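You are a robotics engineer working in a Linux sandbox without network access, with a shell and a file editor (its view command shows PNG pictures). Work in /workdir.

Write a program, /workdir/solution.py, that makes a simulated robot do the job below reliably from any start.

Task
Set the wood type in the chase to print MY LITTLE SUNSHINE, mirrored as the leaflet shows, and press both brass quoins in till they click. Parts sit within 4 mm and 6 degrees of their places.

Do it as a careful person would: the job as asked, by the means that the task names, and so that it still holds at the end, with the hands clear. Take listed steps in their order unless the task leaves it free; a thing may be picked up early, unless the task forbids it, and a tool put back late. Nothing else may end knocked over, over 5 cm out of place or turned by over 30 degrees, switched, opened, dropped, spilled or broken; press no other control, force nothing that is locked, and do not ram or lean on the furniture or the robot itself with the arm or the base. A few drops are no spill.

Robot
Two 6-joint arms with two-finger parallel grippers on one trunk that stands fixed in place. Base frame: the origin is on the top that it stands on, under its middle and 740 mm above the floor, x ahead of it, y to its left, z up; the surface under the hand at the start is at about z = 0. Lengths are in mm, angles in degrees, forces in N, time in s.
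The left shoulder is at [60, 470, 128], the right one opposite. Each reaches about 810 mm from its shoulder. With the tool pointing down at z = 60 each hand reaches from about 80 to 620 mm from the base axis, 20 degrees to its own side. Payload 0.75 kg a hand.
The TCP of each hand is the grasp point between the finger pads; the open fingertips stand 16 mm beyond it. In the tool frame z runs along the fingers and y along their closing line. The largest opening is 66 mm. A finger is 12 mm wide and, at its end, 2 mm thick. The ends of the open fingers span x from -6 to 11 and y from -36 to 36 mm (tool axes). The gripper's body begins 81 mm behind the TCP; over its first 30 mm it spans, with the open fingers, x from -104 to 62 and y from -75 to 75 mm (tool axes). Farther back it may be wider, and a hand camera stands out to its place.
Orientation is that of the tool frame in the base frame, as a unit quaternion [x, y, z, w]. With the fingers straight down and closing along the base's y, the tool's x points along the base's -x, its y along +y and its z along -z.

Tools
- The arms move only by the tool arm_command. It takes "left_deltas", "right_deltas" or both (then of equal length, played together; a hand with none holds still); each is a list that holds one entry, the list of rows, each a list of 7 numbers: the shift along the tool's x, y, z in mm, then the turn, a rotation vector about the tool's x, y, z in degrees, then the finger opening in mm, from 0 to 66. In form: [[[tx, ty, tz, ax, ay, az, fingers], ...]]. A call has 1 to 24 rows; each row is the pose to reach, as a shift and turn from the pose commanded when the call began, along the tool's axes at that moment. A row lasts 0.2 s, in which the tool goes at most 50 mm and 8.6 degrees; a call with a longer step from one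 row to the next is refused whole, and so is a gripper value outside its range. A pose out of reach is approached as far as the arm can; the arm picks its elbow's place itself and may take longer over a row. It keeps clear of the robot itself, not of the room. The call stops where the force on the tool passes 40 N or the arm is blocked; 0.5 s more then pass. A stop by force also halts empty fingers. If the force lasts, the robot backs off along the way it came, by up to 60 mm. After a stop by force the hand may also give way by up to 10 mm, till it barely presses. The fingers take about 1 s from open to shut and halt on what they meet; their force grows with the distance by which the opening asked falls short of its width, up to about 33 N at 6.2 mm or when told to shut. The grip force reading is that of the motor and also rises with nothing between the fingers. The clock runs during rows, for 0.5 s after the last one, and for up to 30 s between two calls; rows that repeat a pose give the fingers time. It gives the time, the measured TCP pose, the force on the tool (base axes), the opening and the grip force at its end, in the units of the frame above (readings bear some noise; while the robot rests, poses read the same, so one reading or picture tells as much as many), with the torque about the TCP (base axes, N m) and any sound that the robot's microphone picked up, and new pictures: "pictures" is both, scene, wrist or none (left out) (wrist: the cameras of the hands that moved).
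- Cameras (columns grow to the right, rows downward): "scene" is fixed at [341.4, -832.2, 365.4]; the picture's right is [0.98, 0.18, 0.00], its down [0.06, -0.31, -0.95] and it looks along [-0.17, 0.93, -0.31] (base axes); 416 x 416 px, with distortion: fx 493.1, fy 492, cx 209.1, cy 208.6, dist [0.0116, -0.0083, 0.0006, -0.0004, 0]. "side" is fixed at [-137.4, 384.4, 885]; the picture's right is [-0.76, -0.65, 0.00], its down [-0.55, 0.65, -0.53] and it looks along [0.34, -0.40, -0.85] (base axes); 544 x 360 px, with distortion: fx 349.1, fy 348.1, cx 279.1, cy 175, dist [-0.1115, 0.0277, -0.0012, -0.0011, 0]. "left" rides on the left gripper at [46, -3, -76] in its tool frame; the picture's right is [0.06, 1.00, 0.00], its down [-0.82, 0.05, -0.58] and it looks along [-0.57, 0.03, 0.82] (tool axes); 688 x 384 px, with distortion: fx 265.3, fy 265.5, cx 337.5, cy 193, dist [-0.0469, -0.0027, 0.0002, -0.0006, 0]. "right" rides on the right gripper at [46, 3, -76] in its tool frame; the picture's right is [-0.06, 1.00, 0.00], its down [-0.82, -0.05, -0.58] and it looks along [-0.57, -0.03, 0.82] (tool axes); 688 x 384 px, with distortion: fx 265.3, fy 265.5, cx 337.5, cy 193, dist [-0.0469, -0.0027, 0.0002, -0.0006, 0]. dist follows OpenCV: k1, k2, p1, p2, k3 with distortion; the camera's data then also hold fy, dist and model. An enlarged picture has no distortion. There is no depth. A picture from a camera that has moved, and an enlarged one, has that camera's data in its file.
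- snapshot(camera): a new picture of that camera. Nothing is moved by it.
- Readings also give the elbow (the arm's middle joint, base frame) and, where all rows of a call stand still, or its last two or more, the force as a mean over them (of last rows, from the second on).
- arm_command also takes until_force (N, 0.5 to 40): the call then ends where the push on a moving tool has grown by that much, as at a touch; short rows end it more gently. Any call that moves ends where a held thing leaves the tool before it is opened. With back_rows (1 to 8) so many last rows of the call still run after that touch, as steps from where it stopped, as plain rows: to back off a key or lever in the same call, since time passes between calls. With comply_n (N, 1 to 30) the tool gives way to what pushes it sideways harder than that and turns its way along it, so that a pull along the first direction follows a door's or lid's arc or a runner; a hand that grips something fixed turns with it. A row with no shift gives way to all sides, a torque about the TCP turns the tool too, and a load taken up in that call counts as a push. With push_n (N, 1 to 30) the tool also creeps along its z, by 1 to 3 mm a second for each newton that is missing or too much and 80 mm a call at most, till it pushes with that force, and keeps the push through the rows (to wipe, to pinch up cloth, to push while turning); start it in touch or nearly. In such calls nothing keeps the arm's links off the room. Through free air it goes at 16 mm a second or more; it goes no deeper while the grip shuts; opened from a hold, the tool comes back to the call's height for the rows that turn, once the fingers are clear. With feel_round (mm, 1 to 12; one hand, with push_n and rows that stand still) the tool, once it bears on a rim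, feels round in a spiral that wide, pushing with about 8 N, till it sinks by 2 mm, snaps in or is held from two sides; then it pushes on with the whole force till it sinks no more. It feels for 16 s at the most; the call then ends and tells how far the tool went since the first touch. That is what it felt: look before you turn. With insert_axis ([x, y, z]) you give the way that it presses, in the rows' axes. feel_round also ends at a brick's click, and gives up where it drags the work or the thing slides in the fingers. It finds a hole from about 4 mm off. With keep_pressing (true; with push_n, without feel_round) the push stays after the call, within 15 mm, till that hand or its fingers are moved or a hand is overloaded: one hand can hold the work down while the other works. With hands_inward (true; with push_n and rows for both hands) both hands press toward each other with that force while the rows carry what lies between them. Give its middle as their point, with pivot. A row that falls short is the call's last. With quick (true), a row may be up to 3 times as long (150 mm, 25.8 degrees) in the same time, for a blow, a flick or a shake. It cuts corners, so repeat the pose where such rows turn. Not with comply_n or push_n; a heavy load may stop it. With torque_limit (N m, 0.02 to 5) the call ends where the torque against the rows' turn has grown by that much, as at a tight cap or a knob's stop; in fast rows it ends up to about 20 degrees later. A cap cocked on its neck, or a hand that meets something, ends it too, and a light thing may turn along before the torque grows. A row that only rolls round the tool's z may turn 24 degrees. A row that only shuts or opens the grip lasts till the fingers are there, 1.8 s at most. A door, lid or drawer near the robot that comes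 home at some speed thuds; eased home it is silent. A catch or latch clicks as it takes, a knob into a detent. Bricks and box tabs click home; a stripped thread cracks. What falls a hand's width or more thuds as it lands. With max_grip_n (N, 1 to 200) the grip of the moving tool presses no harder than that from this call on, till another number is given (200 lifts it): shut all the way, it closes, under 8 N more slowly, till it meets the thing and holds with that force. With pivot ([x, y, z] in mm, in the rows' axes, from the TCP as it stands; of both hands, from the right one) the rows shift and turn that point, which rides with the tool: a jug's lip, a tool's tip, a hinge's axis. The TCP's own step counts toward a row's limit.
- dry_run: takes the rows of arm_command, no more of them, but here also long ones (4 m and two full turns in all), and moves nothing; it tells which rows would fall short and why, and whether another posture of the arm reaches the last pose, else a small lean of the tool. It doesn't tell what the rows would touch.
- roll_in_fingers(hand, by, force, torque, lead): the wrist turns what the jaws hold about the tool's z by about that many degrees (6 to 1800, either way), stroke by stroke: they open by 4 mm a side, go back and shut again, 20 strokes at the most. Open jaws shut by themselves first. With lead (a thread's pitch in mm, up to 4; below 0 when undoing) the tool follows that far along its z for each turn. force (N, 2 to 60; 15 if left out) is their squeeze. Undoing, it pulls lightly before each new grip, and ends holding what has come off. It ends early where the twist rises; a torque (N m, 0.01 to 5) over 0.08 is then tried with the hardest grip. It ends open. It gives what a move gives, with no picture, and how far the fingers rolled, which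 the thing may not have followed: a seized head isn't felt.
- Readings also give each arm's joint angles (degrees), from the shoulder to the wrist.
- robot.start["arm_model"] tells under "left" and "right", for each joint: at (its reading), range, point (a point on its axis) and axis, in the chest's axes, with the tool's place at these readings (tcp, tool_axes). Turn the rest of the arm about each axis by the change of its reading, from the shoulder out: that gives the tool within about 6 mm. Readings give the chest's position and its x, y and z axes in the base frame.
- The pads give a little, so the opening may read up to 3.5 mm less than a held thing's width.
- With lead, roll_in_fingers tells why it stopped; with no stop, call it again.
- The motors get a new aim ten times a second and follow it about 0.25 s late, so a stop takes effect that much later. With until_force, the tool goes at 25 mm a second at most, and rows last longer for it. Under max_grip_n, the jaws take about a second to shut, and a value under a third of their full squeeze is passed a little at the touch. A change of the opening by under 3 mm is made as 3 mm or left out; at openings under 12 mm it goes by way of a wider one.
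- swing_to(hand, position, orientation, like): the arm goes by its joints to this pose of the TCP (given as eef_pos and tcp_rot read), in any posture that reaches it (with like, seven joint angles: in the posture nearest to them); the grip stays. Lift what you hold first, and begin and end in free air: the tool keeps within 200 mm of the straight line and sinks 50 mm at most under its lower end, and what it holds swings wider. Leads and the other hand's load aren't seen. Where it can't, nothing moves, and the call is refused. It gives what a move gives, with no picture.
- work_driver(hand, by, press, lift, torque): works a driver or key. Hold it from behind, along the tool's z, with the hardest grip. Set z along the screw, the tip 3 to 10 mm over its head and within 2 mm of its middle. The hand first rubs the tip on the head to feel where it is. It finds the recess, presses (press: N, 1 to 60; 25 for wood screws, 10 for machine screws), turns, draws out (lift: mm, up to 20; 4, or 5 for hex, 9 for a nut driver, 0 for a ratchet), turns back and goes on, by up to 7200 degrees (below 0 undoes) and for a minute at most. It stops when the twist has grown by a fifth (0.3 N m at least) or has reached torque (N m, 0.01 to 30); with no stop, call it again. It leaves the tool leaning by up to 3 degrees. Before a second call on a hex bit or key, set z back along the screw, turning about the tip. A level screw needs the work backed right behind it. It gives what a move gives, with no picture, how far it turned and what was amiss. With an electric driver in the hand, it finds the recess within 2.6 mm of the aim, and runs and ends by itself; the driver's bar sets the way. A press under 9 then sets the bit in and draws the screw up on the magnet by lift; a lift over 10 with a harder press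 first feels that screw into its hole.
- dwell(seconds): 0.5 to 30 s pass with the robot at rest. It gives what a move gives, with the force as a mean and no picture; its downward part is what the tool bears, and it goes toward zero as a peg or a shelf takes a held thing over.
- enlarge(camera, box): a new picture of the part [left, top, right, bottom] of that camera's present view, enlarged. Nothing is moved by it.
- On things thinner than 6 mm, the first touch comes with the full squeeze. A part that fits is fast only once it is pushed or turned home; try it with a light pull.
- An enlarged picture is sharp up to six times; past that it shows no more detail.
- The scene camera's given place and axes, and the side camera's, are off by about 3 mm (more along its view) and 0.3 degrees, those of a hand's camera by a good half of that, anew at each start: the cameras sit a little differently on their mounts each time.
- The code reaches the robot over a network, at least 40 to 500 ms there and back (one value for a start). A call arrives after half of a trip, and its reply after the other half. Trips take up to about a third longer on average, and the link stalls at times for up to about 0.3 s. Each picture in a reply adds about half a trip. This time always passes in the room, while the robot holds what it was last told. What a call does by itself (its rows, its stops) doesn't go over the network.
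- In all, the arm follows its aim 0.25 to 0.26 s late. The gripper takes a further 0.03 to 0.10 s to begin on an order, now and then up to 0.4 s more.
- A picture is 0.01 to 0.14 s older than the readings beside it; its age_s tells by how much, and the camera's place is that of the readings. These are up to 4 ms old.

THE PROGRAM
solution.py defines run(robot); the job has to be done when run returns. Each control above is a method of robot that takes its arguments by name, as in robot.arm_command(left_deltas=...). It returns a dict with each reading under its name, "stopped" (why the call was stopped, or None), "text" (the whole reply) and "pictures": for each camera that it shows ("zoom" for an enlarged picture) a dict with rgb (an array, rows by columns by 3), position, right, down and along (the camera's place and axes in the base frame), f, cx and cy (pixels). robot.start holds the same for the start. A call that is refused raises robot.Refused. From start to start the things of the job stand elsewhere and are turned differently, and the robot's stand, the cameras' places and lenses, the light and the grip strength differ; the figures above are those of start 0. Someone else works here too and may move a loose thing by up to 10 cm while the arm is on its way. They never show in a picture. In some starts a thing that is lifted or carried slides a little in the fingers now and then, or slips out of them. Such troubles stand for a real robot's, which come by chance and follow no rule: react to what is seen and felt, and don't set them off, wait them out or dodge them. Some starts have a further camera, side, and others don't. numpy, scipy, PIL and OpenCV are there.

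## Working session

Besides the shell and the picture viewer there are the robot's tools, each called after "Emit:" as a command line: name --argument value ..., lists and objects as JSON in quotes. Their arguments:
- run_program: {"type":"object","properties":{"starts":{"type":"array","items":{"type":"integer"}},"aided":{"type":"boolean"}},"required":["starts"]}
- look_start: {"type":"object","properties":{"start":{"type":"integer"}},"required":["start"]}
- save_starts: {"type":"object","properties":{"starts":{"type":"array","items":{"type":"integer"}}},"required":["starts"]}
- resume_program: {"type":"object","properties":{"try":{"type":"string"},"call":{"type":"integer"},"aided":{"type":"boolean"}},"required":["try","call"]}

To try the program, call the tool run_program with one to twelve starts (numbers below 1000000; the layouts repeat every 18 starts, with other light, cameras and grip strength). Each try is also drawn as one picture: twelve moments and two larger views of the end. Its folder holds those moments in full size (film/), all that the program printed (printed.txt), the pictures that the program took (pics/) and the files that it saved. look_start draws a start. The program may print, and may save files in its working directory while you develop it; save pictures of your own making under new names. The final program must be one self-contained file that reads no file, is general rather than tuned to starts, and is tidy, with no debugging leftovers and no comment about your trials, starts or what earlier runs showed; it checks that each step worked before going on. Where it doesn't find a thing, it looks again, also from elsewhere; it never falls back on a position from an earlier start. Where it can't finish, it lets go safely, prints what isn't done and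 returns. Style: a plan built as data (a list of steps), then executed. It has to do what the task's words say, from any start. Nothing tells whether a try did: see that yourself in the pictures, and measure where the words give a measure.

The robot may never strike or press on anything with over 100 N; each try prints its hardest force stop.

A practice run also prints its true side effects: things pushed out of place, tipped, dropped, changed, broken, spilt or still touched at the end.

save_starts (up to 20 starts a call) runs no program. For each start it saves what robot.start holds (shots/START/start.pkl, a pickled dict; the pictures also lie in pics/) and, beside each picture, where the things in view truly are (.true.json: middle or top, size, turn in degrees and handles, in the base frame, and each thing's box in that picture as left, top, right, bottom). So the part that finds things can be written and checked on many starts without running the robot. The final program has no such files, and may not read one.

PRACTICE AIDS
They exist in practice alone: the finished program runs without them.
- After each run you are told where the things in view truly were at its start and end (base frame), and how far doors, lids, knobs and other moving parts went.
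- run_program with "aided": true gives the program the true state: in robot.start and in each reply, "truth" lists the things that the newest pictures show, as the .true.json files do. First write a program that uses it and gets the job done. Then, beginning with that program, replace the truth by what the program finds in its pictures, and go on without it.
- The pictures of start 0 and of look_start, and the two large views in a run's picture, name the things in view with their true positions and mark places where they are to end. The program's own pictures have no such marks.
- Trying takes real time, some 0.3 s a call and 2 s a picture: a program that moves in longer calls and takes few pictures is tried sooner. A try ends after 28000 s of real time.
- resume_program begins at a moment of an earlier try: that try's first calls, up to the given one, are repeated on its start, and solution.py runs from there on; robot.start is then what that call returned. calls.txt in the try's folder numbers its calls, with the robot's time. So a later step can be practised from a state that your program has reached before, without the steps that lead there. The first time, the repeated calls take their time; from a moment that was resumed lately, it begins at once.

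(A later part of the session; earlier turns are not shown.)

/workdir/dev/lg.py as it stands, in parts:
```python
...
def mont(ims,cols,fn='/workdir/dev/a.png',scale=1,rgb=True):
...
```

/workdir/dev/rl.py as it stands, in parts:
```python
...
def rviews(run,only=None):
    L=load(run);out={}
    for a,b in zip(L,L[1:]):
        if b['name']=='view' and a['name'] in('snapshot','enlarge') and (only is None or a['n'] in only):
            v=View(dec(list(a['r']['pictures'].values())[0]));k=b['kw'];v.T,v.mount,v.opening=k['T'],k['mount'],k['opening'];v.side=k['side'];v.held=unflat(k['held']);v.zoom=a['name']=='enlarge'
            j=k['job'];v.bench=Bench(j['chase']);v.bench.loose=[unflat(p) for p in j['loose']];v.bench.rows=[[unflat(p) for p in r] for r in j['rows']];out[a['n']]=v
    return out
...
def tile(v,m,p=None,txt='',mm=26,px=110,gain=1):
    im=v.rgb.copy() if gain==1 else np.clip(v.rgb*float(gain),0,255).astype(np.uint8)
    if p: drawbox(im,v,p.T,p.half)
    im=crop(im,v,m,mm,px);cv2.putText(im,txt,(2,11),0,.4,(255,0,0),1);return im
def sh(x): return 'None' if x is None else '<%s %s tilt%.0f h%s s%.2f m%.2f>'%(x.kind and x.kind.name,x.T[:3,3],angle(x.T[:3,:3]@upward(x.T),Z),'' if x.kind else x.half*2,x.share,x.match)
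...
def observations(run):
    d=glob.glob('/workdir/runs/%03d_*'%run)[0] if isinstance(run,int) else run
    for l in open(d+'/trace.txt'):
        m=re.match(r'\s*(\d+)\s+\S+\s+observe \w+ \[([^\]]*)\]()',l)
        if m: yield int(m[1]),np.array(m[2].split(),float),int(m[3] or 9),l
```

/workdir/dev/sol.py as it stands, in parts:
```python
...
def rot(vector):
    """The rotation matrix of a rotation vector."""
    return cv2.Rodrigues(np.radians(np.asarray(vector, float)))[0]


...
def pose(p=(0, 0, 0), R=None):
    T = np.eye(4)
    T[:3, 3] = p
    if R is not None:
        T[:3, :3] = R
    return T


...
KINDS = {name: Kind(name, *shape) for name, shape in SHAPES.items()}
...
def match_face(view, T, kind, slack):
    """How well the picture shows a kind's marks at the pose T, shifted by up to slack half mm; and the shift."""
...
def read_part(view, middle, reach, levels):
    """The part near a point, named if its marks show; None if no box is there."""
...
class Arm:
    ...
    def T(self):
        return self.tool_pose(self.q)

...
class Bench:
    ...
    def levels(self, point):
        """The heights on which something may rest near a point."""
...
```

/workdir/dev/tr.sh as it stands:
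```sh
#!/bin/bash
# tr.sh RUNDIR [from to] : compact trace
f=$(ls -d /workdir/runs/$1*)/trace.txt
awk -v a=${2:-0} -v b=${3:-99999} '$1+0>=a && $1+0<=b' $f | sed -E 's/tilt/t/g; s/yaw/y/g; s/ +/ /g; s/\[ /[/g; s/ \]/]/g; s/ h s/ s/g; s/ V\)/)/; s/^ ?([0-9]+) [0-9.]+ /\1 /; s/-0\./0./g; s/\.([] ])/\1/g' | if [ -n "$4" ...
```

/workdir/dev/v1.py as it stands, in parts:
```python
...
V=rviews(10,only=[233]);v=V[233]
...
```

Emit:
run_program --starts '[54,56,62,63,65,66]'

```text
start 54: the program ran to its end; ended at 1542 s after 901 calls; force stops 0; side effects: none; picture: runs/025_start54/film.png
truly, at the start (base frame, mm): letter m type block middle [291.0, -273.0, 19.0], turned -58.0 degrees; letter y type block middle [385.0, 111.0, 19.0], turned -156.0 degrees; blank spacing block middle [179.0, -326.0, 17.0], turned -111.0 degrees; letter l type block middle [191.0, 176.0, 19.0], turned 93.0 degrees; letter i type block middle [222.0, 319.0, 19.0], turned -123.0 degrees; letter t type block middle [273.0, -360.0, 12.0], turned -87.0 degrees; letter t type block middle [313.0, 109.0, 19.0], turned 155.0 degrees; letter l type block middle [86.0, 128.0, 11.0], turned 107.0 degrees; letter e type block middle [342.0, -76.0, 19.0], turned -68.0 degrees; letter s type block middle [342.0, -161.0, 19.0], turned 117.0 degrees; letter u type block middle [210.0, 359.0, 12.0], turned -89.0 degrees; letter n type block middle [60.0, -199.0, 12.0], turned 176.0 degrees; letter s type block middle [413.0, 71.0, 19.0], turned -139.0 degrees; letter h type block middle [150.0, 206.0, 19.0], turned -71.0 degrees; letter i type block middle [289.0, -26.0, 19.0], turned 29.0 degrees; letter n type block middle [43.0, -286.0, 12.0], turned -69.0 degrees
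truly, at the end (base frame, mm): letter m type block middle [224.0, -92.0, 22.0], turned -90.0 degrees; letter y type block middle [224.0, -74.0, 22.0], turned -90.0 degrees; blank spacing block middle [224.0, -58.0, 20.0], turned -90.0 degrees; letter l type block middle [224.0, -44.0, 22.0], turned -90.0 degrees; letter i type block middle [176.0, -16.0, 22.0], turned 90.0 degrees; letter t type block middle [224.0, -1.0, 22.0], turned -90.0 degrees; letter t type block middle [224.0, -17.0, 22.0], turned -90.0 degrees; letter l type block middle [225.0, 14.0, 22.0], turned -90.0 degrees; letter e type block middle [224.0, 29.0, 22.0], turned -90.0 degrees; letter s type block middle [176.0, -94.0, 22.0], turned 90.0 degrees; letter u type block middle [176.0, -79.0, 22.0], turned -90.0 degrees; letter n type block middle [176.0, -62.0, 22.0], turned -90.0 degrees; letter s type block middle [176.0, -46.0, 22.0], turned 90.0 degrees; letter h type block middle [176.0, -30.0, 22.0], turned -90.0 degrees; letter i type block middle [224.0, -31.0, 22.0], turned 90.0 degrees; letter n type block middle [176.0, -1.0, 22.0], turned 90.0 degrees
A move was stopped and is begun anew: stopped in row 4 (left hand): the held thing left the tool; the commanded pose is now the measured one
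A move was stopped and is begun anew: stopped in row 4 (left hand): the held thing left the tool; the commanded pose is now the measured one
All steps are done.

start 56: the program ran to its end; ended at 1374 s after 848 calls; force stops 0; side effects: none; picture: runs/025_start56/film.png
truly, at the start (base frame, mm): letter m type block middle [118.0, -105.0, 12.0], turned 118.0 degrees; letter y type block middle [501.0, -186.0, 19.0], turned 166.0 degrees; blank spacing block middle [269.0, -276.0, 17.0], turned 64.0 degrees; letter l type block middle [339.0, 309.0, 12.0], turned 17.0 degrees; letter i type block middle [482.0, 241.0, 19.0], turned -120.0 degrees; letter t type block middle [445.0, -349.0, 19.0], turned -144.0 degrees; letter t type block middle [510.0, 15.0, 19.0], turned 22.0 degrees; letter l type block middle [524.0, 200.0, 19.0], turned -41.0 degrees; letter e type block middle [362.0, -195.0, 19.0], turned -170.0 degrees; letter s type block middle [417.0, -135.0, 19.0], turned 60.0 degrees; letter u type block middle [439.0, 259.0, 19.0], turned 157.0 degrees; letter n type block middle [316.0, -285.0, 19.0], turned -132.0 degrees; letter s type block middle [458.0, 19.0, 19.0], turned 171.0 degrees; letter h type block middle [233.0, 274.0, 19.0], turned 100.0 degrees; letter i type block middle [497.0, 109.0, 19.0], turned 157.0 degrees; letter n type block middle [74.0, -123.0, 12.0], turned -88.0 degrees
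truly, at the end (base frame, mm): letter m type block middle [325.0, -140.0, 22.0], turned -90.0 degrees; letter y type block middle [325.0, -122.0, 22.0], turned -90.0 degrees; blank spacing block middle [325.0, -106.0, 20.0], turned 90.0 degrees; letter l type block middle [325.0, -34.0, 22.0], turned -90.0 degrees; letter i type block middle [277.0, -64.0, 22.0], turned 90.0 degrees; letter t type block middle [325.0, -49.0, 22.0], turned -90.0 degrees; letter t type block middle [325.0, -65.0, 22.0], turned -90.0 degrees; letter l type block middle [325.0, -92.0, 22.0], turned -90.0 degrees; letter e type block middle [325.0, -19.0, 22.0], turned -90.0 degrees; letter s type block middle [277.0, -142.0, 22.0], turned -90.0 degrees; letter u type block middle [277.0, -127.0, 22.0], turned -90.0 degrees; letter n type block middle [277.0, -110.0, 22.0], turned -90.0 degrees; letter s type block middle [277.0, -94.0, 22.0], turned 90.0 degrees; letter h type block middle [277.0, -78.0, 22.0], turned 90.0 degrees; letter i type block middle [325.0, -79.0, 22.0], turned -90.0 degrees; letter n type block middle [277.0, -49.0, 22.0], turned -90.0 degrees
All steps are done.

start 62: the program ran to its end; ended at 1356 s after 811 calls; force stops 0; side effects: none; picture: runs/025_start62/film.png
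truly, at the start (base frame, mm): letter m type block middle [223.0, -320.0, 19.0], turned -102.0 degrees; letter y type block middle [300.0, -215.0, 19.0], turned 165.0 degrees; blank spacing block middle [165.0, -212.0, 17.0], turned -138.0 degrees; letter l type block middle [421.0, 258.0, 19.0], turned 165.0 degrees; letter i type block middle [461.0, 259.0, 19.0], turned -122.0 degrees; letter t type block middle [295.0, -313.0, 19.0], turned -2.0 degrees; letter t type block middle [348.0, -106.0, 19.0], turned 147.0 degrees; letter l type block middle [324.0, 361.0, 11.0], turned -160.0 degrees; letter e type block middle [395.0, -96.0, 19.0], turned -74.0 degrees; letter s type block middle [469.0, -49.0, 19.0], turned 23.0 degrees; letter u type block middle [237.0, 256.0, 19.0], turned 117.0 degrees; letter n type block middle [100.0, -74.0, 12.0], turned -130.0 degrees; letter s type block middle [437.0, -123.0, 19.0], turned 99.0 degrees; letter h type block middle [182.0, 267.0, 19.0], turned 6.0 degrees; letter i type block middle [425.0, 150.0, 19.0], turned -135.0 degrees; letter n type block middle [251.0, -215.0, 19.0], turned 69.0 degrees
truly, at the end (base frame, mm): letter m type block middle [274.0, -93.0, 22.0], turned -90.0 degrees; letter y type block middle [274.0, -75.0, 22.0], turned -90.0 degrees; blank spacing block middle [274.0, -59.0, 20.0], turned -90.0 degrees; letter l type block middle [275.0, -45.0, 22.0], turned -90.0 degrees; letter i type block middle [226.0, -16.0, 22.0], turned 90.0 degrees; letter t type block middle [274.0, -2.0, 22.0], turned -90.0 degrees; letter t type block middle [274.0, -18.0, 22.0], turned -90.0 degrees; letter l type block middle [275.0, 13.0, 22.0], turned -90.0 degrees; letter e type block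 middle [275.0, 28.0, 22.0], turned -90.0 degrees; letter s type block middle [226.0, -47.0, 22.0], turned -90.0 degrees; letter u type block middle [226.0, -79.0, 22.0], turned -90.0 degrees; letter n type block middle [226.0, -63.0, 22.0], turned -90.0 degrees; letter s type block middle [226.0, -95.0, 22.0], turned 90.0 degrees; letter h type block middle [227.0, -31.0, 22.0], turned 90.0 degrees; letter i type block middle [274.0, -32.0, 22.0], turned 90.0 degrees; letter n type block middle [226.0, -2.0, 22.0], turned -90.0 degrees
All steps are done.

start 63: the program ran to its end; ended at 3736 s after 2191 calls; force stops 0; side effects: none; picture: runs/025_start63/film.png
truly, at the start (base frame, mm): letter m type block middle [225.0, -150.0, 19.0], turned 92.0 degrees; letter y type block middle [427.0, 112.0, 19.0], turned -144.0 degrees; blank spacing block middle [392.0, -357.0, 10.0], turned 106.0 degrees; letter l type block middle [197.0, 245.0, 19.0], turned -113.0 degrees; letter i type block middle [225.0, 357.0, 6.0], turned 44.0 degrees; letter t type block middle [302.0, -257.0, 19.0], turned 28.0 degrees; letter t type block middle [407.0, 32.0, 19.0], turned -168.0 degrees; letter l type block middle [133.0, 234.0, 11.0], turned -116.0 degrees; letter e type block middle [334.0, -89.0, 19.0], turned -46.0 degrees; letter s type block middle [449.0, -34.0, 19.0], turned -120.0 degrees; letter u type block middle [357.0, 360.0, 12.0], turned 148.0 degrees; letter n type block middle [159.0, -359.0, 9.0], turned -66.0 degrees; letter s type block middle [394.0, -26.0, 19.0], turned -110.0 degrees; letter h type block middle [140.0, 260.0, 9.0], turned -148.0 degrees; letter i type block middle [345.0, 152.0, 19.0], turned -18.0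 degrees; letter n type block middle [307.0, -364.0, 9.0], turned -67.0 degrees
truly, at the end (base frame, mm): letter m type block middle [274.0, -92.0, 22.0], turned -90.0 degrees; letter y type block middle [274.0, -74.0, 22.0], turned -90.0 degrees; blank spacing block middle [274.0, -58.0, 20.0], turned 90.0 degrees; letter l type block middle [274.0, -44.0, 22.0], turned -90.0 degrees; letter i type block middle [226.0, -16.0, 22.0], turned 90.0 degrees; letter t type block middle [274.0, -1.0, 22.0], turned -90.0 degrees; letter t type block middle [274.0, -17.0, 22.0], turned -90.0 degrees; letter l type block middle [274.0, 14.0, 22.0], turned -90.0 degrees; letter e type block middle [274.0, 29.0, 22.0], turned -90.0 degrees; letter s type block middle [226.0, -46.0, 22.0], turned -90.0 degrees; letter u type block middle [226.0, -79.0, 22.0], turned -90.0 degrees; letter n type block middle [226.0, -62.0, 22.0], turned -90.0 degrees; letter s type block middle [226.0, -94.0, 22.0], turned 90.0 degrees; letter h type block middle [226.0, -30.0, 22.0], turned 90.0 degrees; letter i type block middle [274.0, -31.0, 22.0], turned 90.0 degrees; letter n type block middle [226.0, -1.0, 22.0], turned -90.0 degrees
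A move was stopped and is begun anew: out of reach
All steps are done.

start 65: the program ran to its end; ended at 1383 s after 873 calls; force stops 0; side effects: none; picture: runs/025_start65/film.png
truly, at the start (base frame, mm): letter m type block middle [309.0, -263.0, 19.0], turned 85.0 degrees; letter y type block middle [464.0, -99.0, 19.0], turned 68.0 degrees; blank spacing block middle [148.0, -316.0, 10.0], turned 20.0 degrees; letter l type block middle [303.0, 253.0, 19.0], turned 7.0 degrees; letter i type block middle [186.0, 156.0, 19.0], turned 12.0 degrees; letter t type block middle [258.0, -186.0, 19.0], turned -32.0 degrees; letter t type block middle [358.0, -2.0, 19.0], turned 46.0 degrees; letter l type block middle [183.0, 361.0, 11.0], turned -19.0 degrees; letter e type block middle [433.0, 11.0, 19.0], turned 174.0 degrees; letter s type block middle [339.0, -120.0, 19.0], turned -22.0 degrees; letter u type block middle [229.0, 338.0, 19.0], turned 159.0 degrees; letter n type block middle [109.0, -132.0, 12.0], turned -51.0 degrees; letter s type block middle [394.0, -97.0, 19.0], turned -142.0 degrees; letter h type block middle [360.0, 314.0, 19.0], turned 40.0 degrees; letter i type block middle [431.0, 215.0, 19.0], turned 43.0 degrees; letter n type block middle [215.0, -196.0, 19.0], turned -57.0 degrees
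truly, at the end (base frame, mm): letter m type block middle [275.0, -93.0, 22.0], turned -90.0 degrees; letter y type block middle [275.0, -74.0, 22.0], turned -90.0 degrees; blank spacing block middle [275.0, -58.0, 20.0], turned 90.0 degrees; letter l type block middle [275.0, -44.0, 22.0], turned -90.0 degrees; letter i type block middle [275.0, -31.0, 22.0], turned -90.0 degrees; letter t type block middle [275.0, 0.0, 22.0], turned -90.0 degrees; letter t type block middle [275.0, -16.0, 22.0], turned -90.0 degrees; letter l type block middle [275.0, 15.0, 22.0], turned -90.0 degrees; letter e type block middle [275.0, 30.0, 22.0], turned -90.0 degrees; letter s type block middle [227.0, -95.0, 22.0], turned -90.0 degrees; letter u type block middle [227.0, -79.0, 22.0], turned -90.0 degrees; letter n type block middle [227.0, -2.0, 22.0], turned 90.0 degrees; letter s type block middle [227.0, -47.0, 22.0], turned -90.0 degrees; letter h type block middle [227.0, -31.0, 22.0], turned -90.0 degrees; letter i type block middle [227.0, -16.0, 22.0], turned -90.0 degrees; letter n type block middle [227.0, -63.0, 22.0], turned 90.0 degrees
All steps are done.

start 66: the program ran to its end; ended at 2223 s after 1303 calls; force stops 0; side effects: none; picture: runs/025_start66/film.png
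truly, at the start (base frame, mm): letter m type block middle [137.0, -158.0, 10.0], turned 157.0 degrees; letter y type block middle [355.0, 23.0, 19.0], turned -62.0 degrees; blank spacing block middle [69.0, -131.0, 10.0], turned 124.0 degrees; letter l type block middle [272.0, 196.0, 19.0], turned -113.0 degrees; letter i type block middle [375.0, 305.0, 19.0], turned -121.0 degrees; letter t type block middle [262.0, -329.0, 19.0], turned -164.0 degrees; letter t type block middle [420.0, 33.0, 19.0], turned -99.0 degrees; letter l type block middle [133.0, 258.0, 7.0], turned 7.0 degrees; letter e type block middle [322.0, -187.0, 19.0], turned 17.0 degrees; letter s type block middle [437.0, -160.0, 19.0], turned 146.0 degrees; letter u type block middle [133.0, 167.0, 8.0], turned -61.0 degrees; letter n type block middle [387.0, -269.0, 19.0], turned 139.0 degrees; letter s type block middle [369.0, 118.0, 19.0], turned 175.0 degrees; letter h type block middle [335.0, 290.0, 19.0], turned 123.0 degrees; letter i type block middle [444.0, 165.0, 19.0], turned 112.0 degrees; letter n type block middle [173.0, -307.0, 19.0], turned -98.0 degrees
truly, at the end (base frame, mm): letter m type block middle [274.0, -92.0, 22.0], turned -90.0 degrees; letter y type block middle [274.0, -74.0, 22.0], turned -90.0 degrees; blank spacing block middle [274.0, -58.0, 20.0], turned 90.0 degrees; letter l type block middle [275.0, -44.0, 22.0], turned -90.0 degrees; letter i type block middle [226.0, -16.0, 22.0], turned -90.0 degrees; letter t type block middle [274.0, -1.0, 22.0], turned -90.0 degrees; letter t type block middle [274.0, -17.0, 22.0], turned -90.0 degrees; letter l type block middle [275.0, 14.0, 22.0], turned -90.0 degrees; letter e type block middle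 [275.0, 29.0, 22.0], turned -91.0 degrees; letter s type block middle [226.0, -94.0, 22.0], turned -90.0 degrees; letter u type block middle [226.0, -79.0, 22.0], turned -90.0 degrees; letter n type block middle [226.0, -1.0, 22.0], turned 90.0 degrees; letter s type block middle [226.0, -46.0, 22.0], turned -90.0 degrees; letter h type block middle [226.0, -30.0, 22.0], turned -90.0 degrees; letter i type block middle [275.0, -31.0, 22.0], turned 90.0 degrees; letter n type block middle [226.0, -62.0, 22.0], turned 90.0 degrees
A move was stopped and is begun anew: stopped in row 4 (left hand): the held thing left the tool; the commanded pose is now the measured one
A move was stopped and is begun anew: stopped in row 5 (right hand): the held thing left the tool; the commanded pose is now the measured one
All steps are done.
```

```bash
cd /workdir; for r in 025_start54 025_start56 025_start62 025_start63 025_start65 025_start66; do echo $r; grep -E "=== step|end wall" runs/$r/trace.txt | awk '{printf "%s(%d) ", n,$2-t; t=$2; n=$5":"$7} END {print ""}'; W=60 dev/tr.sh $r | grep -E "STOP|snap|survey|turn_puzzles|pick -> False|follow_chase.*True" | tr '\n' ';'; echo; done
```

```text
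025_start54
(0) 0:the(120) 1:the(128) 2:M(42) 3:Y(40) 4:blank(66) 5:L(42) 6:I(36) 7:T(39) 8:T(42) 9:L(116) 10:E(38) 11:S(31) 12:U(47) 13:N(39) 14:S(75) 15:H(34) 16:I(45) 17:N(67) 18:E(35) 19:heart(74) 20:over(2) 21:the(98) 22:the(209) 23:the(22) 24:the(21) 25:wall(13) 26:the(7) 
50 survey f;180 pick -> False ;689 pick -> False ;779 STOP stopped in row 4 (left hand): the held thing left t;781 survey f [171.1 52.9 0] 1;803 STOP stopped in row 4 (left hand): the held thing left t;809 survey f [175.7 56.5 0] 1;862 TEXT ['heard: snap'];873 TEXT ['heard: snap'];878 follow_chase left -> True ;
025_start56
(0) 0:the(116) 1:the(100) 2:M(50) 3:Y(36) 4:blank(31) 5:L(74) 6:I(76) 7:T(60) 8:T(33) 9:L(38) 10:E(40) 11:S(34) 12:U(80) 13:N(31) 14:S(62) 15:H(96) 16:I(37) 17:N(36) 18:E(38) 19:heart(31) 20:over(15) 21:the(74) 22:the(110) 23:the(24) 24:the(24) 25:wall(9) 26:the(7) 
50 survey f;556 pick -> False ;806 TEXT ['heard: snap'];820 TEXT ['heard: snap'];
025_start62
(0) 0:the(124) 1:the(87) 2:M(36) 3:Y(40) 4:blank(34) 5:L(43) 6:I(37) 7:T(41) 8:T(34) 9:L(153) 10:E(40) 11:S(34) 12:U(49) 13:N(29) 14:S(71) 15:H(39) 16:I(36) 17:N(40) 18:E(33) 19:heart(67) 20:over(19) 21:the(70) 22:the(115) 23:the(21) 24:the(26) 25:wall(20) 26:the(5) 
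52 survey f;159 pick -> False ;282 pick -> False ;284 pick -> False ;284 survey f [320.7 362 10.8] 1;627 follow_chase left -> True ;768 TEXT ['heard: snap'];781 TEXT ['heard: snap'];
025_start63
(0) 0:the(102) 1:the(117) 2:M(42) 3:Y(62) 4:blank(35) 5:L(33) 6:I(31) 7:T(32) 8:T(33) 9:L(93) 10:E(35) 11:S(32) 12:U(38) 13:N(88) 14:S(33) 15:H(1500) 16:I(85) 17:N(978) 18:E(41) 19:heart(44) 20:over(8) 21:the(106) 22:the(108) 23:the(13) 24:the(23) 25:wall(8) 26:the(4) 
48 survey f;497 survey f [274.4 -70.1 0] 1;554 turn_puzzles f 1;554 survey f None 1;675 survey f [274.4 -70.1 0] 1;730 turn_puzzles f 1;730 survey f None 1;849 survey f [274.4 -70.1 0] 2;882 turn_puzzles f 2;882 survey f None 2;978 survey f [274.4 -70.1 0] 1;1018 turn_puzzles f 1;1021 pick -> False cpu1.4;1023 survey f None 1;1138 survey f [274.4 -70.1 0] 1;1182 turn_puzzles f 1;1184 pick -> False cpu1.5;1184 survey f None 1;1290 survey f [276.4 43.9 20.6] 2;1414 survey f [276.4 43.9 20.6] 1;1467 turn_puzzles f 1;1479 pick -> False ;1483 survey f None 1;1613 survey f [276.4 43.9 20.6] 1;1658 turn_puzzles f 1;1660 survey f None 1;1784 survey f [276.4 43.9 20.6] 2;1855 turn_puzzles f 2;1857 pick -> False ;1863 pick -> False ;1867 survey f None 2;2151 TEXT ['heard: snap'];2163 TEXT ['heard: snap'];
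025_start65
(0) 0:the(116) 1:the(78) 2:M(87) 3:Y(34) 4:blank(51) 5:L(35) 6:I(29) 7:T(34) 8:T(37) 9:L(97) 10:E(54) 11:S(38) 12:U(38) 13:N(40) 14:S(31) 15:H(36) 16:I(37) 17:N(39) 18:E(38) 19:heart(41) 20:over(2) 21:the(75) 22:the(214) 23:the(49) 24:the(16) 25:wall(19) 26:the(4) 
52 survey f;120 pick -> False ;122 pick -> False ;122 survey f [311.5 -261 17.8] 1;682 survey f [311.5 -261 17.8] 1;714 turn_puzzles f 1;716 pick -> False cpu3.0;831 TEXT ['heard: snap'];841 TEXT ['heard: snap'];846 follow_chase left -> True ;
025_start66
(0) 0:the(120) 1:the(113) 2:M(923) 3:Y(31) 4:blank(27) 5:L(40) 6:I(31) 7:T(29) 8:T(34) 9:L(94) 10:E(39) 11:S(34) 12:U(95) 13:N(42) 14:S(44) 15:H(39) 16:I(32) 17:N(38) 18:E(26) 19:heart(38) 20:over(17) 21:the(135) 22:the(132) 23:the(19) 24:the(21) 25:wall(10) 26:the(6) 
52 survey f;151 pick -> False ;178 survey f [304.5 -266.2 16.3] 1;211 turn_puzzles f 1;211 survey f None 1;378 survey f [304.5 -266.2 16.3] 1;438 turn_puzzles f 1;440 survey f None 1;580 survey f [304.5 -266.2 16.3] 2;1121 STOP stopped in row 4 (left hand): the held thing left ;1173 survey f [427.9 94.1 0] 1;1191 STOP stopped in row 5 (right hand): the held thing left;1195 survey f [413.2 83 0] 1;1262 TEXT ['heard: snap'];1275 TEXT ['heard: snap'];
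```

View /workdir/runs/025_start63/film.png

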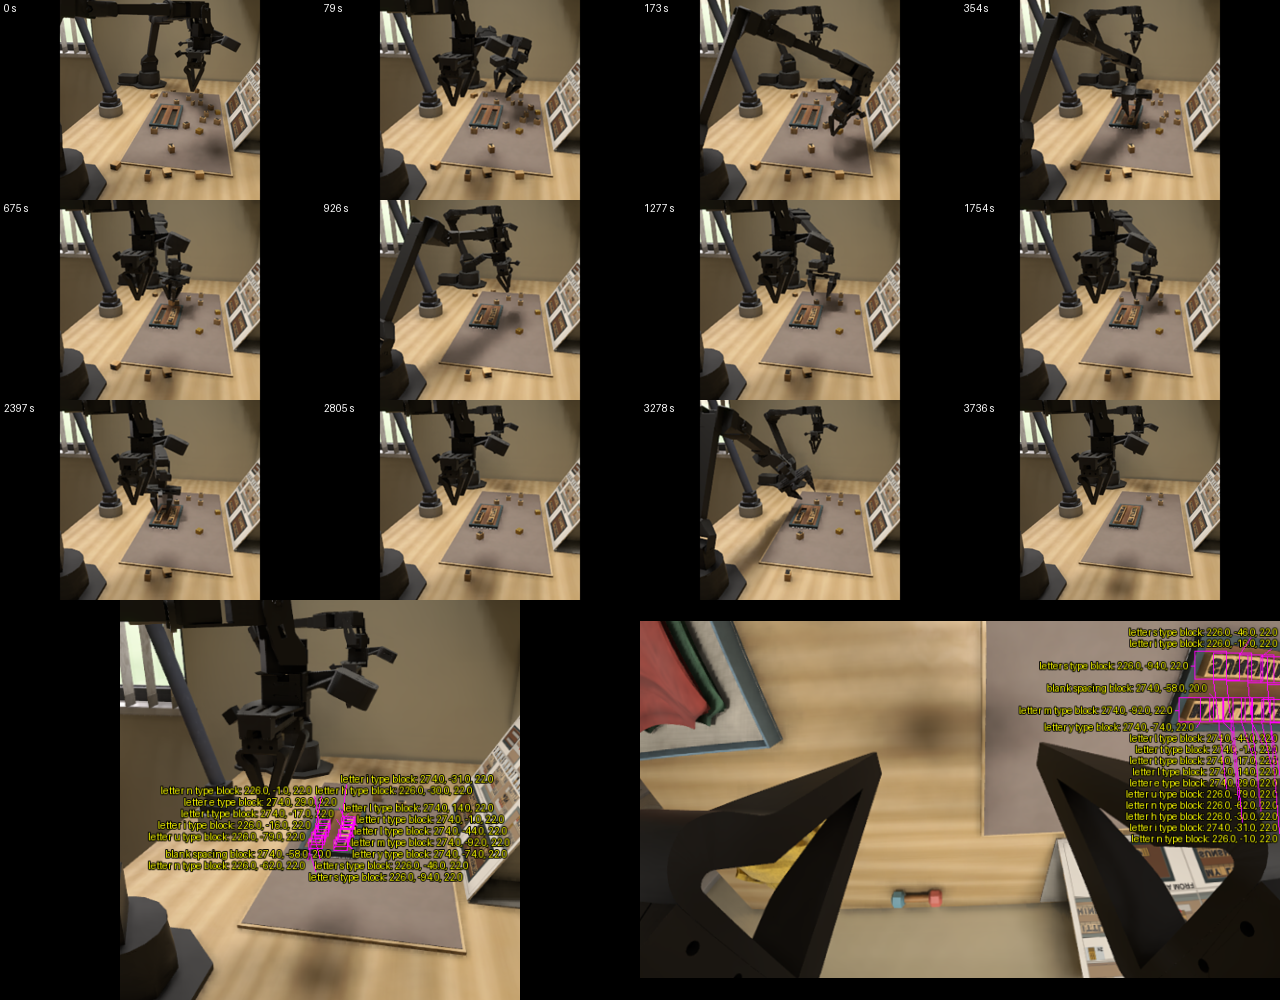

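```bash
cd /workdir; grep -E "observe|identify" runs/025_start63/trace.txt | python -c "
import sys,re
import numpy as np
for l in sys.stdin:
    m=re.match(r'\s*(\d+)\s+\S+\s+observe (\w+) \[([^\]]*)\]',l)
    if m:
        p=np.array(m[3].split(),float)
        for nm,t in (('H',(140,260)),('N',(307,-364))):
            if np.hypot(*(p[:2]-t))<28: print(nm,m[1],m[2][0],re.sub(r' +',' ',l.split('->')[1].strip())[:85])
" | sort -s -k1,1 | head -90
```

```text
H 55 l (<None [136.8 233.1 11. ] tilt0 yaw153 h[14. 21.6 22.2] s0.98 m0.00> V)
H 60 l (<None [143.6 260.3 8.5] tilt0 yaw-122 h[22.1 21.4 16.6] s0.88 m0.00> V)
H 114 l (<None [145.4 259.9 8.3] tilt0 yaw-124 h[22. 21.4 16.9] s0.96 m0.00> V)
H 117 l (<None [143.6 261.1 8.3] tilt0 yaw-122 h[21.7 21.3 16.9] s0.79 m0.00> V) cpu1.0
H 119 l (<None [142. 259.7 8.7] tilt0 yaw-123 h[21.3 21.8 17.2] s0.85 m0.00> V) cpu1.0
H 121 l (<None [142.6 258.1 9.2] tilt0 yaw-123 h[21.5 21.5 17.9] s0.96 m0.00> V)
H 123 l (<None [143. 259.2 9.4] tilt0 yaw-123 h[21.6 21.3 18.9] s0.92 m0.00> V)
H 125 l (<N [143.7 260.2 8.5] tilt90 yaw148 h s0.83 m0.85> V) cpu1.4
H 127 l (<L [135.5 232.9 11.1] tilt90 yaw116 h s0.86 m0.86> V)
H 299 l (<L [137.2 232.9 11. ] tilt90 yaw132 h s0.97 m0.00> V)
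H 876 l (<N [143.6 259.2 8.5] tilt90 yaw-32 h s0.92 m0.92> V)
H 932 l (None V)
H 943 l (<H [143.5 259.9 8.6] tilt90 yaw-32 h s0.92 m0.91> V)
H 948 l (<H [144.9 260.8 8.2] tilt90 yaw-32 h s1.00 m0.00> V)
N 91 r (<None [ 303.3 -354.2 14.8] tilt0 yaw-157 h[20.6 21.2 16.1] s0.96 m0.00> V)
N 98 r (None V)
N 529 r (<None [ 304.4 -362.6 8.6] tilt0 yaw-156 h[20.9 21.7 17. ] s0.88 m0.00> V)
N 535 r (<N [ 305.4 -367.6 8.4] tilt90 yaw23 h s0.72 m0.90> V) cpu1.0
N 882 r (None V)
N 914 r (None V)
N 1375 r (<N [ 303.6 -365.5 8. ] tilt90 yaw23 h s1.00 m0.00> V)
```

```bash
cd /workdir; W=150 dev/tr.sh 025_start66 149 185; echo; grep -E "observe" runs/025_start66/trace.txt | python -c "
import sys,re
import numpy as np
for l in sys.stdin:
    m=re.match(r'\s*(\d+)\s+\S+\s+observe (\w+) \[([^\]]*)\]',l)
    if m and 178<int(m[1])<640:
        p=np.array(m[3].split(),float)
        if np.hypot(*(p[:2]-(304,-266)))<35: print(m[1],m[2][0],re.sub(r' +',' ',l.split('->')[1].strip())[:85])
"; W=150 dev/tr.sh 025_start66 580 660 | grep -E "<M"
```

```text
151 obs right (<None [302.2 -265.6 19] t0 y150 h[21.5 21 24.7] s0.97 m0.00>) 
151 pick -> False 
151 identify <None [302.2 -265.6 19] t0 y150 h[21.5 21 24.7] s0.97 m0.00>
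153 obs right (<None [305.2 -266.1 16.8] t0 y-120 h[21.4 21.9 19.5] s0.99 m0.00>) 
155 obs right (<None [303.8 -266.2 17] t0 y-120 h[21.2 21.9 19.1] s0.95 m0.00>) 
157 obs right (<None [303.4 -267 16.6] t0 y-120 h[21.2 22.1 18.9] s0.94 m0.00>) 
160 obs right (<M [304.2 -267.2 16.8] t90 y60 s0.77 m0.96>) cpu1.2
160 identify -> (<M [304.2 -267.2 16.8] t90 y60 s0.77 m0.96> False) cpu2.8
160 next <M -> <right ax[0 -1 0] z[0.8 0 0.7] o34 site[304.8 -266.6 17.8]> 
163 obs right (<M [303.8 -266.4 16.6] t90 y60 s0.94 m0.00>) 
171 held <M [4.2 0.4 18.2] t107 y-90 s0.94 m0.00> rot[0.1 -17 0.2] 
178 obs right (<R [308.1 -268.9 17.8] t0 y60 s0.89 m0.97>) 
178 survey f [304.5 -266.2 16.3] 1
179 scan right 1
181 obs right (None) 
182 obs right (None) cpu2.4
183 scan right 1
185 obs right (None) 

191 r (None V)
586 r (<M [ 304.6 -268.3 18.1] tilt0 yaw60 h s0.88 m0.98> V)
598 r (<M [ 305.8 -267.5 18.1] tilt0 yaw60 h s0.89 m0.98> V)
586 obs right (<M [304.6 -268.3 18.1] t0 y60 s0.88 m0.98>) 
596 next <M -> <right ax[0 1 0] z[0 0 -1] o34 siteNone> 
598 obs right (<M [305.8 -267.5 18.1] t0 y60 s0.89 m0.98>) 
605 held <M [3.8 0.5 16.4] t179 y90 s0.66 m0.78> rot[0.3 1.3 0.4] 
614 see_in_row right 0 0 -> <M [268 -90.8 21.1] t0 y-0 s0.98 m0.90> 
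```

```bash
cd /workdir/dev; cat > m4.py <<'E'
from rl import *
import sys
ims=[]
for run,ns in (('025_start66',[178,586,160]),('025_start63',[125,876,943,535])):
    d=glob.glob('/workdir/runs/%s*'%run)[0];V=rviews(d,set(ns));obs={n:p for n,p,r,l in observations(d)}
    for n in ns:
        v=V[n];p=obs[n];b=v.bench
        part=read_part(v,p,14,b.levels(p));print(run,n,sh(part))
        ims+= [tile(v,p,None,str(n),22,160),tile(v,p,part,'',22,160)]
        if part and part.kind:
            print('   ',{k.name:round(match_face(v,part.T@pose(R=rot(Z*t)),k,3)[0],2) for k in KINDS.values() if k.marks for t in (0,)})
mont(ims,8)
E
python m4.py; cd ..; W=150 dev/tr.sh 025_start63 1355 1415 | head -40
```

```text
025_start66 178 <R [ 308.3 -269.1   18. ] tilt1 h s0.89 m0.97>
    {'M': 0.98, 'Y': 0.64, 'L': 0.58, 'I': 0.65, 'T': 0.6, 'E': 0.82, 'S': 0.9, 'U': 0.8, 'N': 0.94, 'H': 0.85, 'heart': 0.71, 'O': 0.83, 'R': 0.97, 'A': 0.78, 'quoin': 0.25}
025_start66 586 <M [ 304.8 -267.3   19.5] tilt1 h s0.88 m0.98>
    {'M': 0.98, 'Y': 0.42, 'L': 0.45, 'I': 0.19, 'T': 0.29, 'E': 0.55, 'S': 0.54, 'U': 0.62, 'N': 0.73, 'H': 0.71, 'heart': 0.67, 'O': 0.51, 'R': 0.63, 'A': 0.41, 'quoin': 0.26}
025_start66 160 <M [ 303.3 -267.3   17.7] tilt2 h s0.80 m0.94>
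    {'M': 0.95, 'Y': 0.51, 'L': 0.57, 'I': 0.41, 'T': 0.41, 'E': 0.75, 'S': 0.7, 'U': 0.73, 'N': 0.87, 'H': 0.75, 'heart': 0.62, 'O': 0.66, 'R': 0.79, 'A': 0.62, 'quoin': 0.48}
025_start63 125 <H [143.7 260.2   8.5] tilt0 h s0.81 m0.84>
    {'M': 0.81, 'Y': 0.56, 'L': 0.54, 'I': 0.5, 'T': 0.46, 'E': 0.75, 'S': 0.74, 'U': 0.78, 'N': 0.84, 'H': 0.85, 'heart': 0.62, 'O': 0.7, 'R': 0.82, 'A': 0.7, 'quoin': 0.14}
025_start63 876 <N [143.6 259.7   8.1] tilt1 h s0.93 m0.91>
    {'M': 0.87, 'Y': 0.47, 'L': 0.5, 'I': 0.33, 'T': 0.39, 'E': 0.77, 'S': 0.74, 'U': 0.69, 'N': 0.91, 'H': 0.89, 'heart': 0.59, 'O': 0.61, 'R': 0.85, 'A': 0.62, 'quoin': 0.25}
025_start63 943 <H [143.3 259.2   9.1] tilt0 h s0.85 m0.91>
    {'M': 0.81, 'Y': 0.4, 'L': 0.42, 'I': 0.24, 'T': 0.29, 'E': 0.62, 'S': 0.66, 'U': 0.64, 'N': 0.88, 'H': 0.9, 'heart': 0.59, 'O': 0.56, 'R': 0.81, 'A': 0.57, 'quoin': 0.34}
025_start63 535 <N [ 304.4 -366.9    7.5] tilt0 h s0.74 m0.90>
    {'M': 0.78, 'Y': 0.49, 'L': 0.42, 'I': 0.44, 'T': 0.41, 'E': 0.73, 'S': 0.71, 'U': 0.6, 'N': 0.9, 'H': 0.79, 'heart': 0.6, 'O': 0.58, 'R': 0.83, 'A': 0.61, 'quoin': 0.18}
1362 held <I [6.2 0.8 19] t179 y-90 s0.96 m0.90> rot[0.8 0.5 0] 
1363 see_chase left False -> T[250.3 -1.9 18.4] d[0.6 0.1 0.4 0.2 0.3 0.1] 
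1371 see_in_row left 1 5 -> <I [227.2 -16.5 20.9] t0 y-1 s1.00 m0.98> 
1371 === step 17 set N in row 2 wall 2688
1371 next <N -> <right ax[0 0 -1] z[0.9 0.3 0] o35 site[270.9 -186.4 15.5]> 
1375 obs right (<N [303.6 -365.5 8] t90 y23 s1.00 m0.00>) 
1384 held <N [2.5 0.8 19.5] t90 y-180 s1.00 m0.00> rot[0.2 -19 0.1] 
1391 obs right (<N [270.3 -186 15.3] t90 y30 s1.00 m0.00>) 
1391 next <N -> <right ax[0 1 0] z[0.8 0 0.7] o34 site[251.3 -186.8 17.7]> 
1393 obs right (<N [270.8 -186.6 15.2] t90 y30 s0.92 m0.00>) 
1401 held <N [3.5 0.1 19.8] t109 y90 s0.89 m0.00> rot[0 -18.8 0.1] 
1408 obs right (<M [250.8 -186.1 17.5] t0 y61 s0.97 m0.95>) cpu1.2
1408 identify <None [218.4 44.7 30] t0 y180 h[20.4 20.9 24.5] s0.70 m0.00>
1410 obs right (<None [215 38.7 31.5] t44 y102 h[21.3 22 14.6] s0.83 m0.00>) cpu1.9
1412 obs right (None) 
1412 identify -> (None False) cpu2.4
1412 identify <None [270.5 62.3 32.6] t25 y102 h[10.4 21.6 23.6] s0.81 m0.00>
1414 obs right (None) 
1414 identify -> (None False) 
1414 survey f [276.4 43.9 20.6] 1
1415 scan right 1
```

View /workdir/dev/a.png

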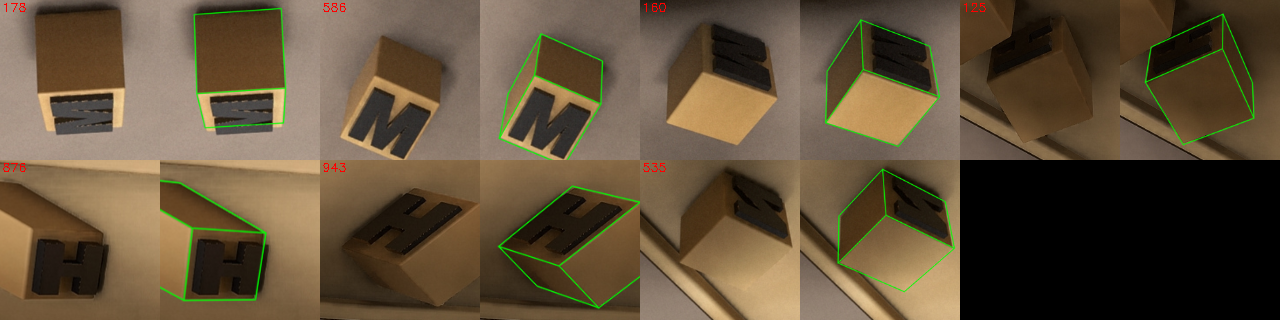

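```bash
cd /workdir; for r in 025_start63 025_start66 025_start65; do echo $r; W=175 dev/tr.sh $r | grep -A2 -E "^[0-9]+ (shift|tip)_move <None.*-> <" | grep -v -e "^--" -e identify | cut -c1-150; done;  W=175 dev/tr.sh 025_start63 1467 1483 1 | cut -c1-130
```

```text
025_start63
1018 shift_move <None [205.9 -105.4 28.5] t0 y89 h[17.2 21.7 20.8] s0.84 m0.00> -> <right ax[0 1 0] z[0 0 -1] o34 site[211.3 -186.5 17.4]> 
1021 obs right (<None [206.1 -101.3 12.9] t0 y89 h[20.4 22.5 11.6] s0.84 m0.00>) cpu1.4
1021 pick -> False cpu1.4
1182 shift_move <None [276.4 43.9 20.6] t0 y179 h[15.9 22.1 21.2] s1.00 m0.00> -> <right ax[0 -1 0] z[0.5 0 0.9] o34 site[373.4 52.1 17.6]> 
1184 obs right (None) cpu1.4
1184 pick -> False cpu1.5
1467 shift_move <None [275.6 48.5 20.5] t0 y179 h[15.5 21.9 21.1] s1.00 m0.00> -> <left ax[0 1 0] z[0.5 0 0.9] o34 site[373.4 52.1 17.6]> cpu1.0
1469 obs left (<None [275.3 51.8 24.1] t0 y180 h[21.6 21.3 12.3] s0.86 m0.00>) 
1479 pick -> False 
1855 shift_move <None [274.8 48.1 22.9] t13 y-180 h[14.7 21.5 21.1] s0.96 m0.00> -> <left ax[0 1 0] z[0.4 0 0.9] o34 site[373.4 52.1 17.6]> 
1857 obs left (<None [275 63.8 15.3] t0 y180 h[21.6 22.5 10.3] s0.95 m0.00>) 
1857 pick -> False 
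1861 shift_move <None [267.8 66.1 30.9] t35 y89 h[17.4 22.1 21.2] s0.85 m0.00> -> <right ax[-1 0 0] z[0 0.4 0.9] o29 site[373.6 72.1 17.6]> cpu1.4
1863 obs right (None) 
1863 pick -> False 
025_start66
025_start65
714 shift_move <None [209.5 -102.4 17.4] t0 y-180 h[19.2 22.5 15.2] s0.84 m0.00> -> <right ax[1 0 0] z[0 0.2 -1] o31 site[215.6 -182.4 14.6]> 
716 obs right (None) cpu3.0
716 pick -> False cpu3.0
716 shift_move <None [471.9 138.7 8.2] t0 y-94 h[20.5 22.8 16.2] s0.83 m0.00> -> <left ax[0 -1 0] z[0.5 0 0.9] o35 site[434 98.8 15.1]> 
719 obs left (<None [473.3 133.4 8.1] t0 y-93 h[20.5 22.8 16.3] s0.97 m0.00>) 
731 held <None [9 0.6 21.7] t143 y-90 h[23.8 22.6 15.6] s0.98 m0.00> rot[0 36.9 0.4] 
1467 obs left (None) 
1467 turn_puzzles f 1
1467 shift_move <None [275.6 48.5 20.5] t0 y179 h[15.5 21.9 21.1] s1.00 m0.00> -> <left ax[0 1 0] z[0.5 0 0.9] o34 site[373.4 52.1
1467 pick <None [275.6 48.5 20.5] t0 y179 h[15.5 21.9 21.1] s1.00 m0.00> <left ax[0 1 0] z[0.5 0 0.9] o34 site[373.4 52.1 17.6]>
1469 obs left (<None [275.3 51.8 24.1] t0 y180 h[21.6 21.3 12.3] s0.86 m0.00>) 
1470 glide T[275.3 61.9 56.2] -> None off[0.8 0.9 0.3] F[-5.8 11.3 2.6] w33.9 
1470 settle T[275.3 61.9 56.2] (1.5 1.5 4) 2 -> True off[0.8 0.9 0.3] 
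1471 glide T[275.3 61.9 38.2] -> None off[-1.1 1.1 -2.8] F[1.8 0.7 5.8] w33.9 
1474 settle T[275.3 61.9 38.2] 1.2 3 -> False off[0.3 -1.6 2] 
1476 let_go left 33.852210218495706
1479 glide T[275.8 59.4 55.1] T[275.8 59.4 96.1] -> None off[0.8 0.6 1.4] F[0.3 0.4 -9] w33.9 
1479 pick -> False 
1479 identify <None [276.3 85.7 28] t0 y180 h[20.7 21.5 20] s1.00 m0.00>
1481 obs left (None) 
1481 identify -> (None False) 
1481 identify <None [275.1 63.6 15] t0 y179 h[21 22.9 9.5] s0.93 m0.00>
1483 obs left (None) 
1483 identify -> (None False) cpu1.1
1483 identify <None [489 -55.3 5.9] t12 y-103 h[21.4 22.2 11.4] s0.75 m0.00>
1483 identify -> (<None [489 -55.3 5.9] t12 y-103 h[21.4 22.2 11.4] s0.75 m0.00> False) 
1483 survey f None 1
```

```bash
cd /workdir; W=150 dev/tr.sh 025_start65 640 790 | grep -v -e "(None)" -e "scan " | cut -c1-125 | head -60
```

```text
640 obs right (<quoin [411.3 -31.6 14.8] t90 y-78 s1.00 m0.98>) 
650 held <quoin [4.6 0.1 26.2] t138 y-91 s0.89 m0.93> rot[0.2 -41.9 0.5] 
659 obs right (<quoin [374.5 16.9 16.5] t0 y-149 s0.87 m0.96>) 
659 next <quoin -> <right ax[0 -1 0] z[0 0 -1] o34 siteNone> 
661 obs right (<quoin [373.7 17.8 16.6] t0 y-149 s0.78 m0.96>) 
672 held <quoin [2.9 0.2 20.4] t179 y-90 s0.86 m0.91> rot[0.8 0.7 0.1] 
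673 see_chase right True -> T[253.8 0.5 19.4] d[1.2 -2.2 1.4 0.1 0.4 0.3] 
682 see_in_row right 0 9 -> <quoin [277.7 46.1 20.5] t0 y-0 s0.97 m0.96> 
682 === step 22 set the quoin of row 2 wall 1185
682 survey f [311.5 -261 17.8] 1
685 obs right (<None [302 -108.6 28.7] t0 y-90 h[12.6 22.9 21.5] s0.84 m0.00>) cpu2.0
685 identify <None [302 -108.6 28.7] t0 y-90 h[12.6 22.9 21.5] s0.84 m0.00>
687 identify -> (None False) cpu2.3
697 obs right (<None [300.8 -95.7 17] t0 y90 h[11.4 22.2 19.8] s0.71 m0.00>) cpu2.2
699 identify <None [300.8 -95.7 17] t0 y90 h[11.4 22.2 19.8] s0.71 m0.00>
701 obs right (<None [315 -115.2 34.5] t38 y-105 h[13.3 19.2 23.5] s0.83 m0.00>) cpu2.1
703 identify -> (None False) cpu3.7
706 obs right (<None [472.2 -330.2 14.3] t10 y-180 h[20.4 23.2 15] s0.80 m0.00>) cpu1.5
706 identify <None [472.2 -330.2 14.3] t10 y-180 h[20.4 23.2 15] s0.80 m0.00>
709 identify -> (None False) 
712 obs right (<None [209.5 -102.4 17.4] t0 y-180 h[19.2 22.5 15.2] s0.84 m0.00>) cpu2.4
714 identify <None [209.5 -102.4 17.4] t0 y-180 h[19.2 22.5 15.2] s0.84 m0.00>
714 identify -> (<None [209.5 -102.4 17.4] t0 y-180 h[19.2 22.5 15.2] s0.84 m0.00> False) 
714 turn_puzzles f 1
714 shift_move <None [209.5 -102.4 17.4] t0 y-180 h[19.2 22.5 15.2] s0.84 m0.00> -> <right ax[1 0 0] z[0 0.2 -1] o31 site[215
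716 pick -> False cpu3.0
716 shift_move <None [471.9 138.7 8.2] t0 y-94 h[20.5 22.8 16.2] s0.83 m0.00> -> <left ax[0 -1 0] z[0.5 0 0.9] o35 site[434 9
719 obs left (<None [473.3 133.4 8.1] t0 y-93 h[20.5 22.8 16.3] s0.97 m0.00>) 
731 held <None [9 0.6 21.7] t143 y-90 h[23.8 22.6 15.6] s0.98 m0.00> rot[0 36.9 0.4] 
740 obs left (<None [427.2 101.1 14.9] t0 y90 h[19 21.5 15.8] s1.00 m0.00>) 
740 identify <None [427.2 101.1 14.9] t0 y90 h[19 21.5 15.8] s1.00 m0.00>
742 obs left (<None [427.5 99.7 14.6] t0 y90 h[19.3 21.6 15.7] s0.98 m0.00>) 
744 obs left (<None [431.3 98.5 14.7] t0 y90 h[19.6 21.7 15.7] s0.94 m0.00>) 
746 obs left (<None [427.9 103.6 14.8] t0 y90 h[19.5 21.4 15.6] s0.98 m0.00>) 
749 obs left (<None [429.8 101.1 14.2] t8 y90 h[21.6 21.5 10.4] s0.90 m0.00>) 
751 obs left (<quoin [431.1 101.7 14.5] t90 y89 s0.90 m0.88>) cpu1.1
751 identify -> (<quoin [431.1 101.7 14.5] t90 y89 s0.90 m0.88> False) cpu3.3
751 next <quoin -> <left ax[0 -1 0] z[1 0 0] o34 site[374.1 78.5 15]> cpu2.4
753 obs left (<quoin [430.3 101.1 14.5] t90 y90 s0.76 m0.00>) 
762 held <quoin [0.6 0.7 21] t91 y-90 s0.87 m0.86> rot[0.4 0.5 0.2] 
769 obs left (<quoin [374.7 80.2 14.5] t90 y150 s0.68 m0.00>) cpu1.2
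769 next <quoin -> <left ax[0 -1 0] z[0.7 0 0.8] o34 site[374.1 78.5 17]> 
771 obs left (<quoin [376.1 82.5 14.7] t90 y-30 s1.00 m0.97>) 
780 held <quoin [2.1 0.7 21.1] t138 y-90 s0.98 m0.96> rot[0.5 -42.2 0.1] 
789 obs left (<quoin [374.4 78.8 16.5] t0 y-120 s0.87 m0.97>) 
789 next <quoin -> <left ax[0 1 0] z[0 0 -1] o34 siteNone> 
```

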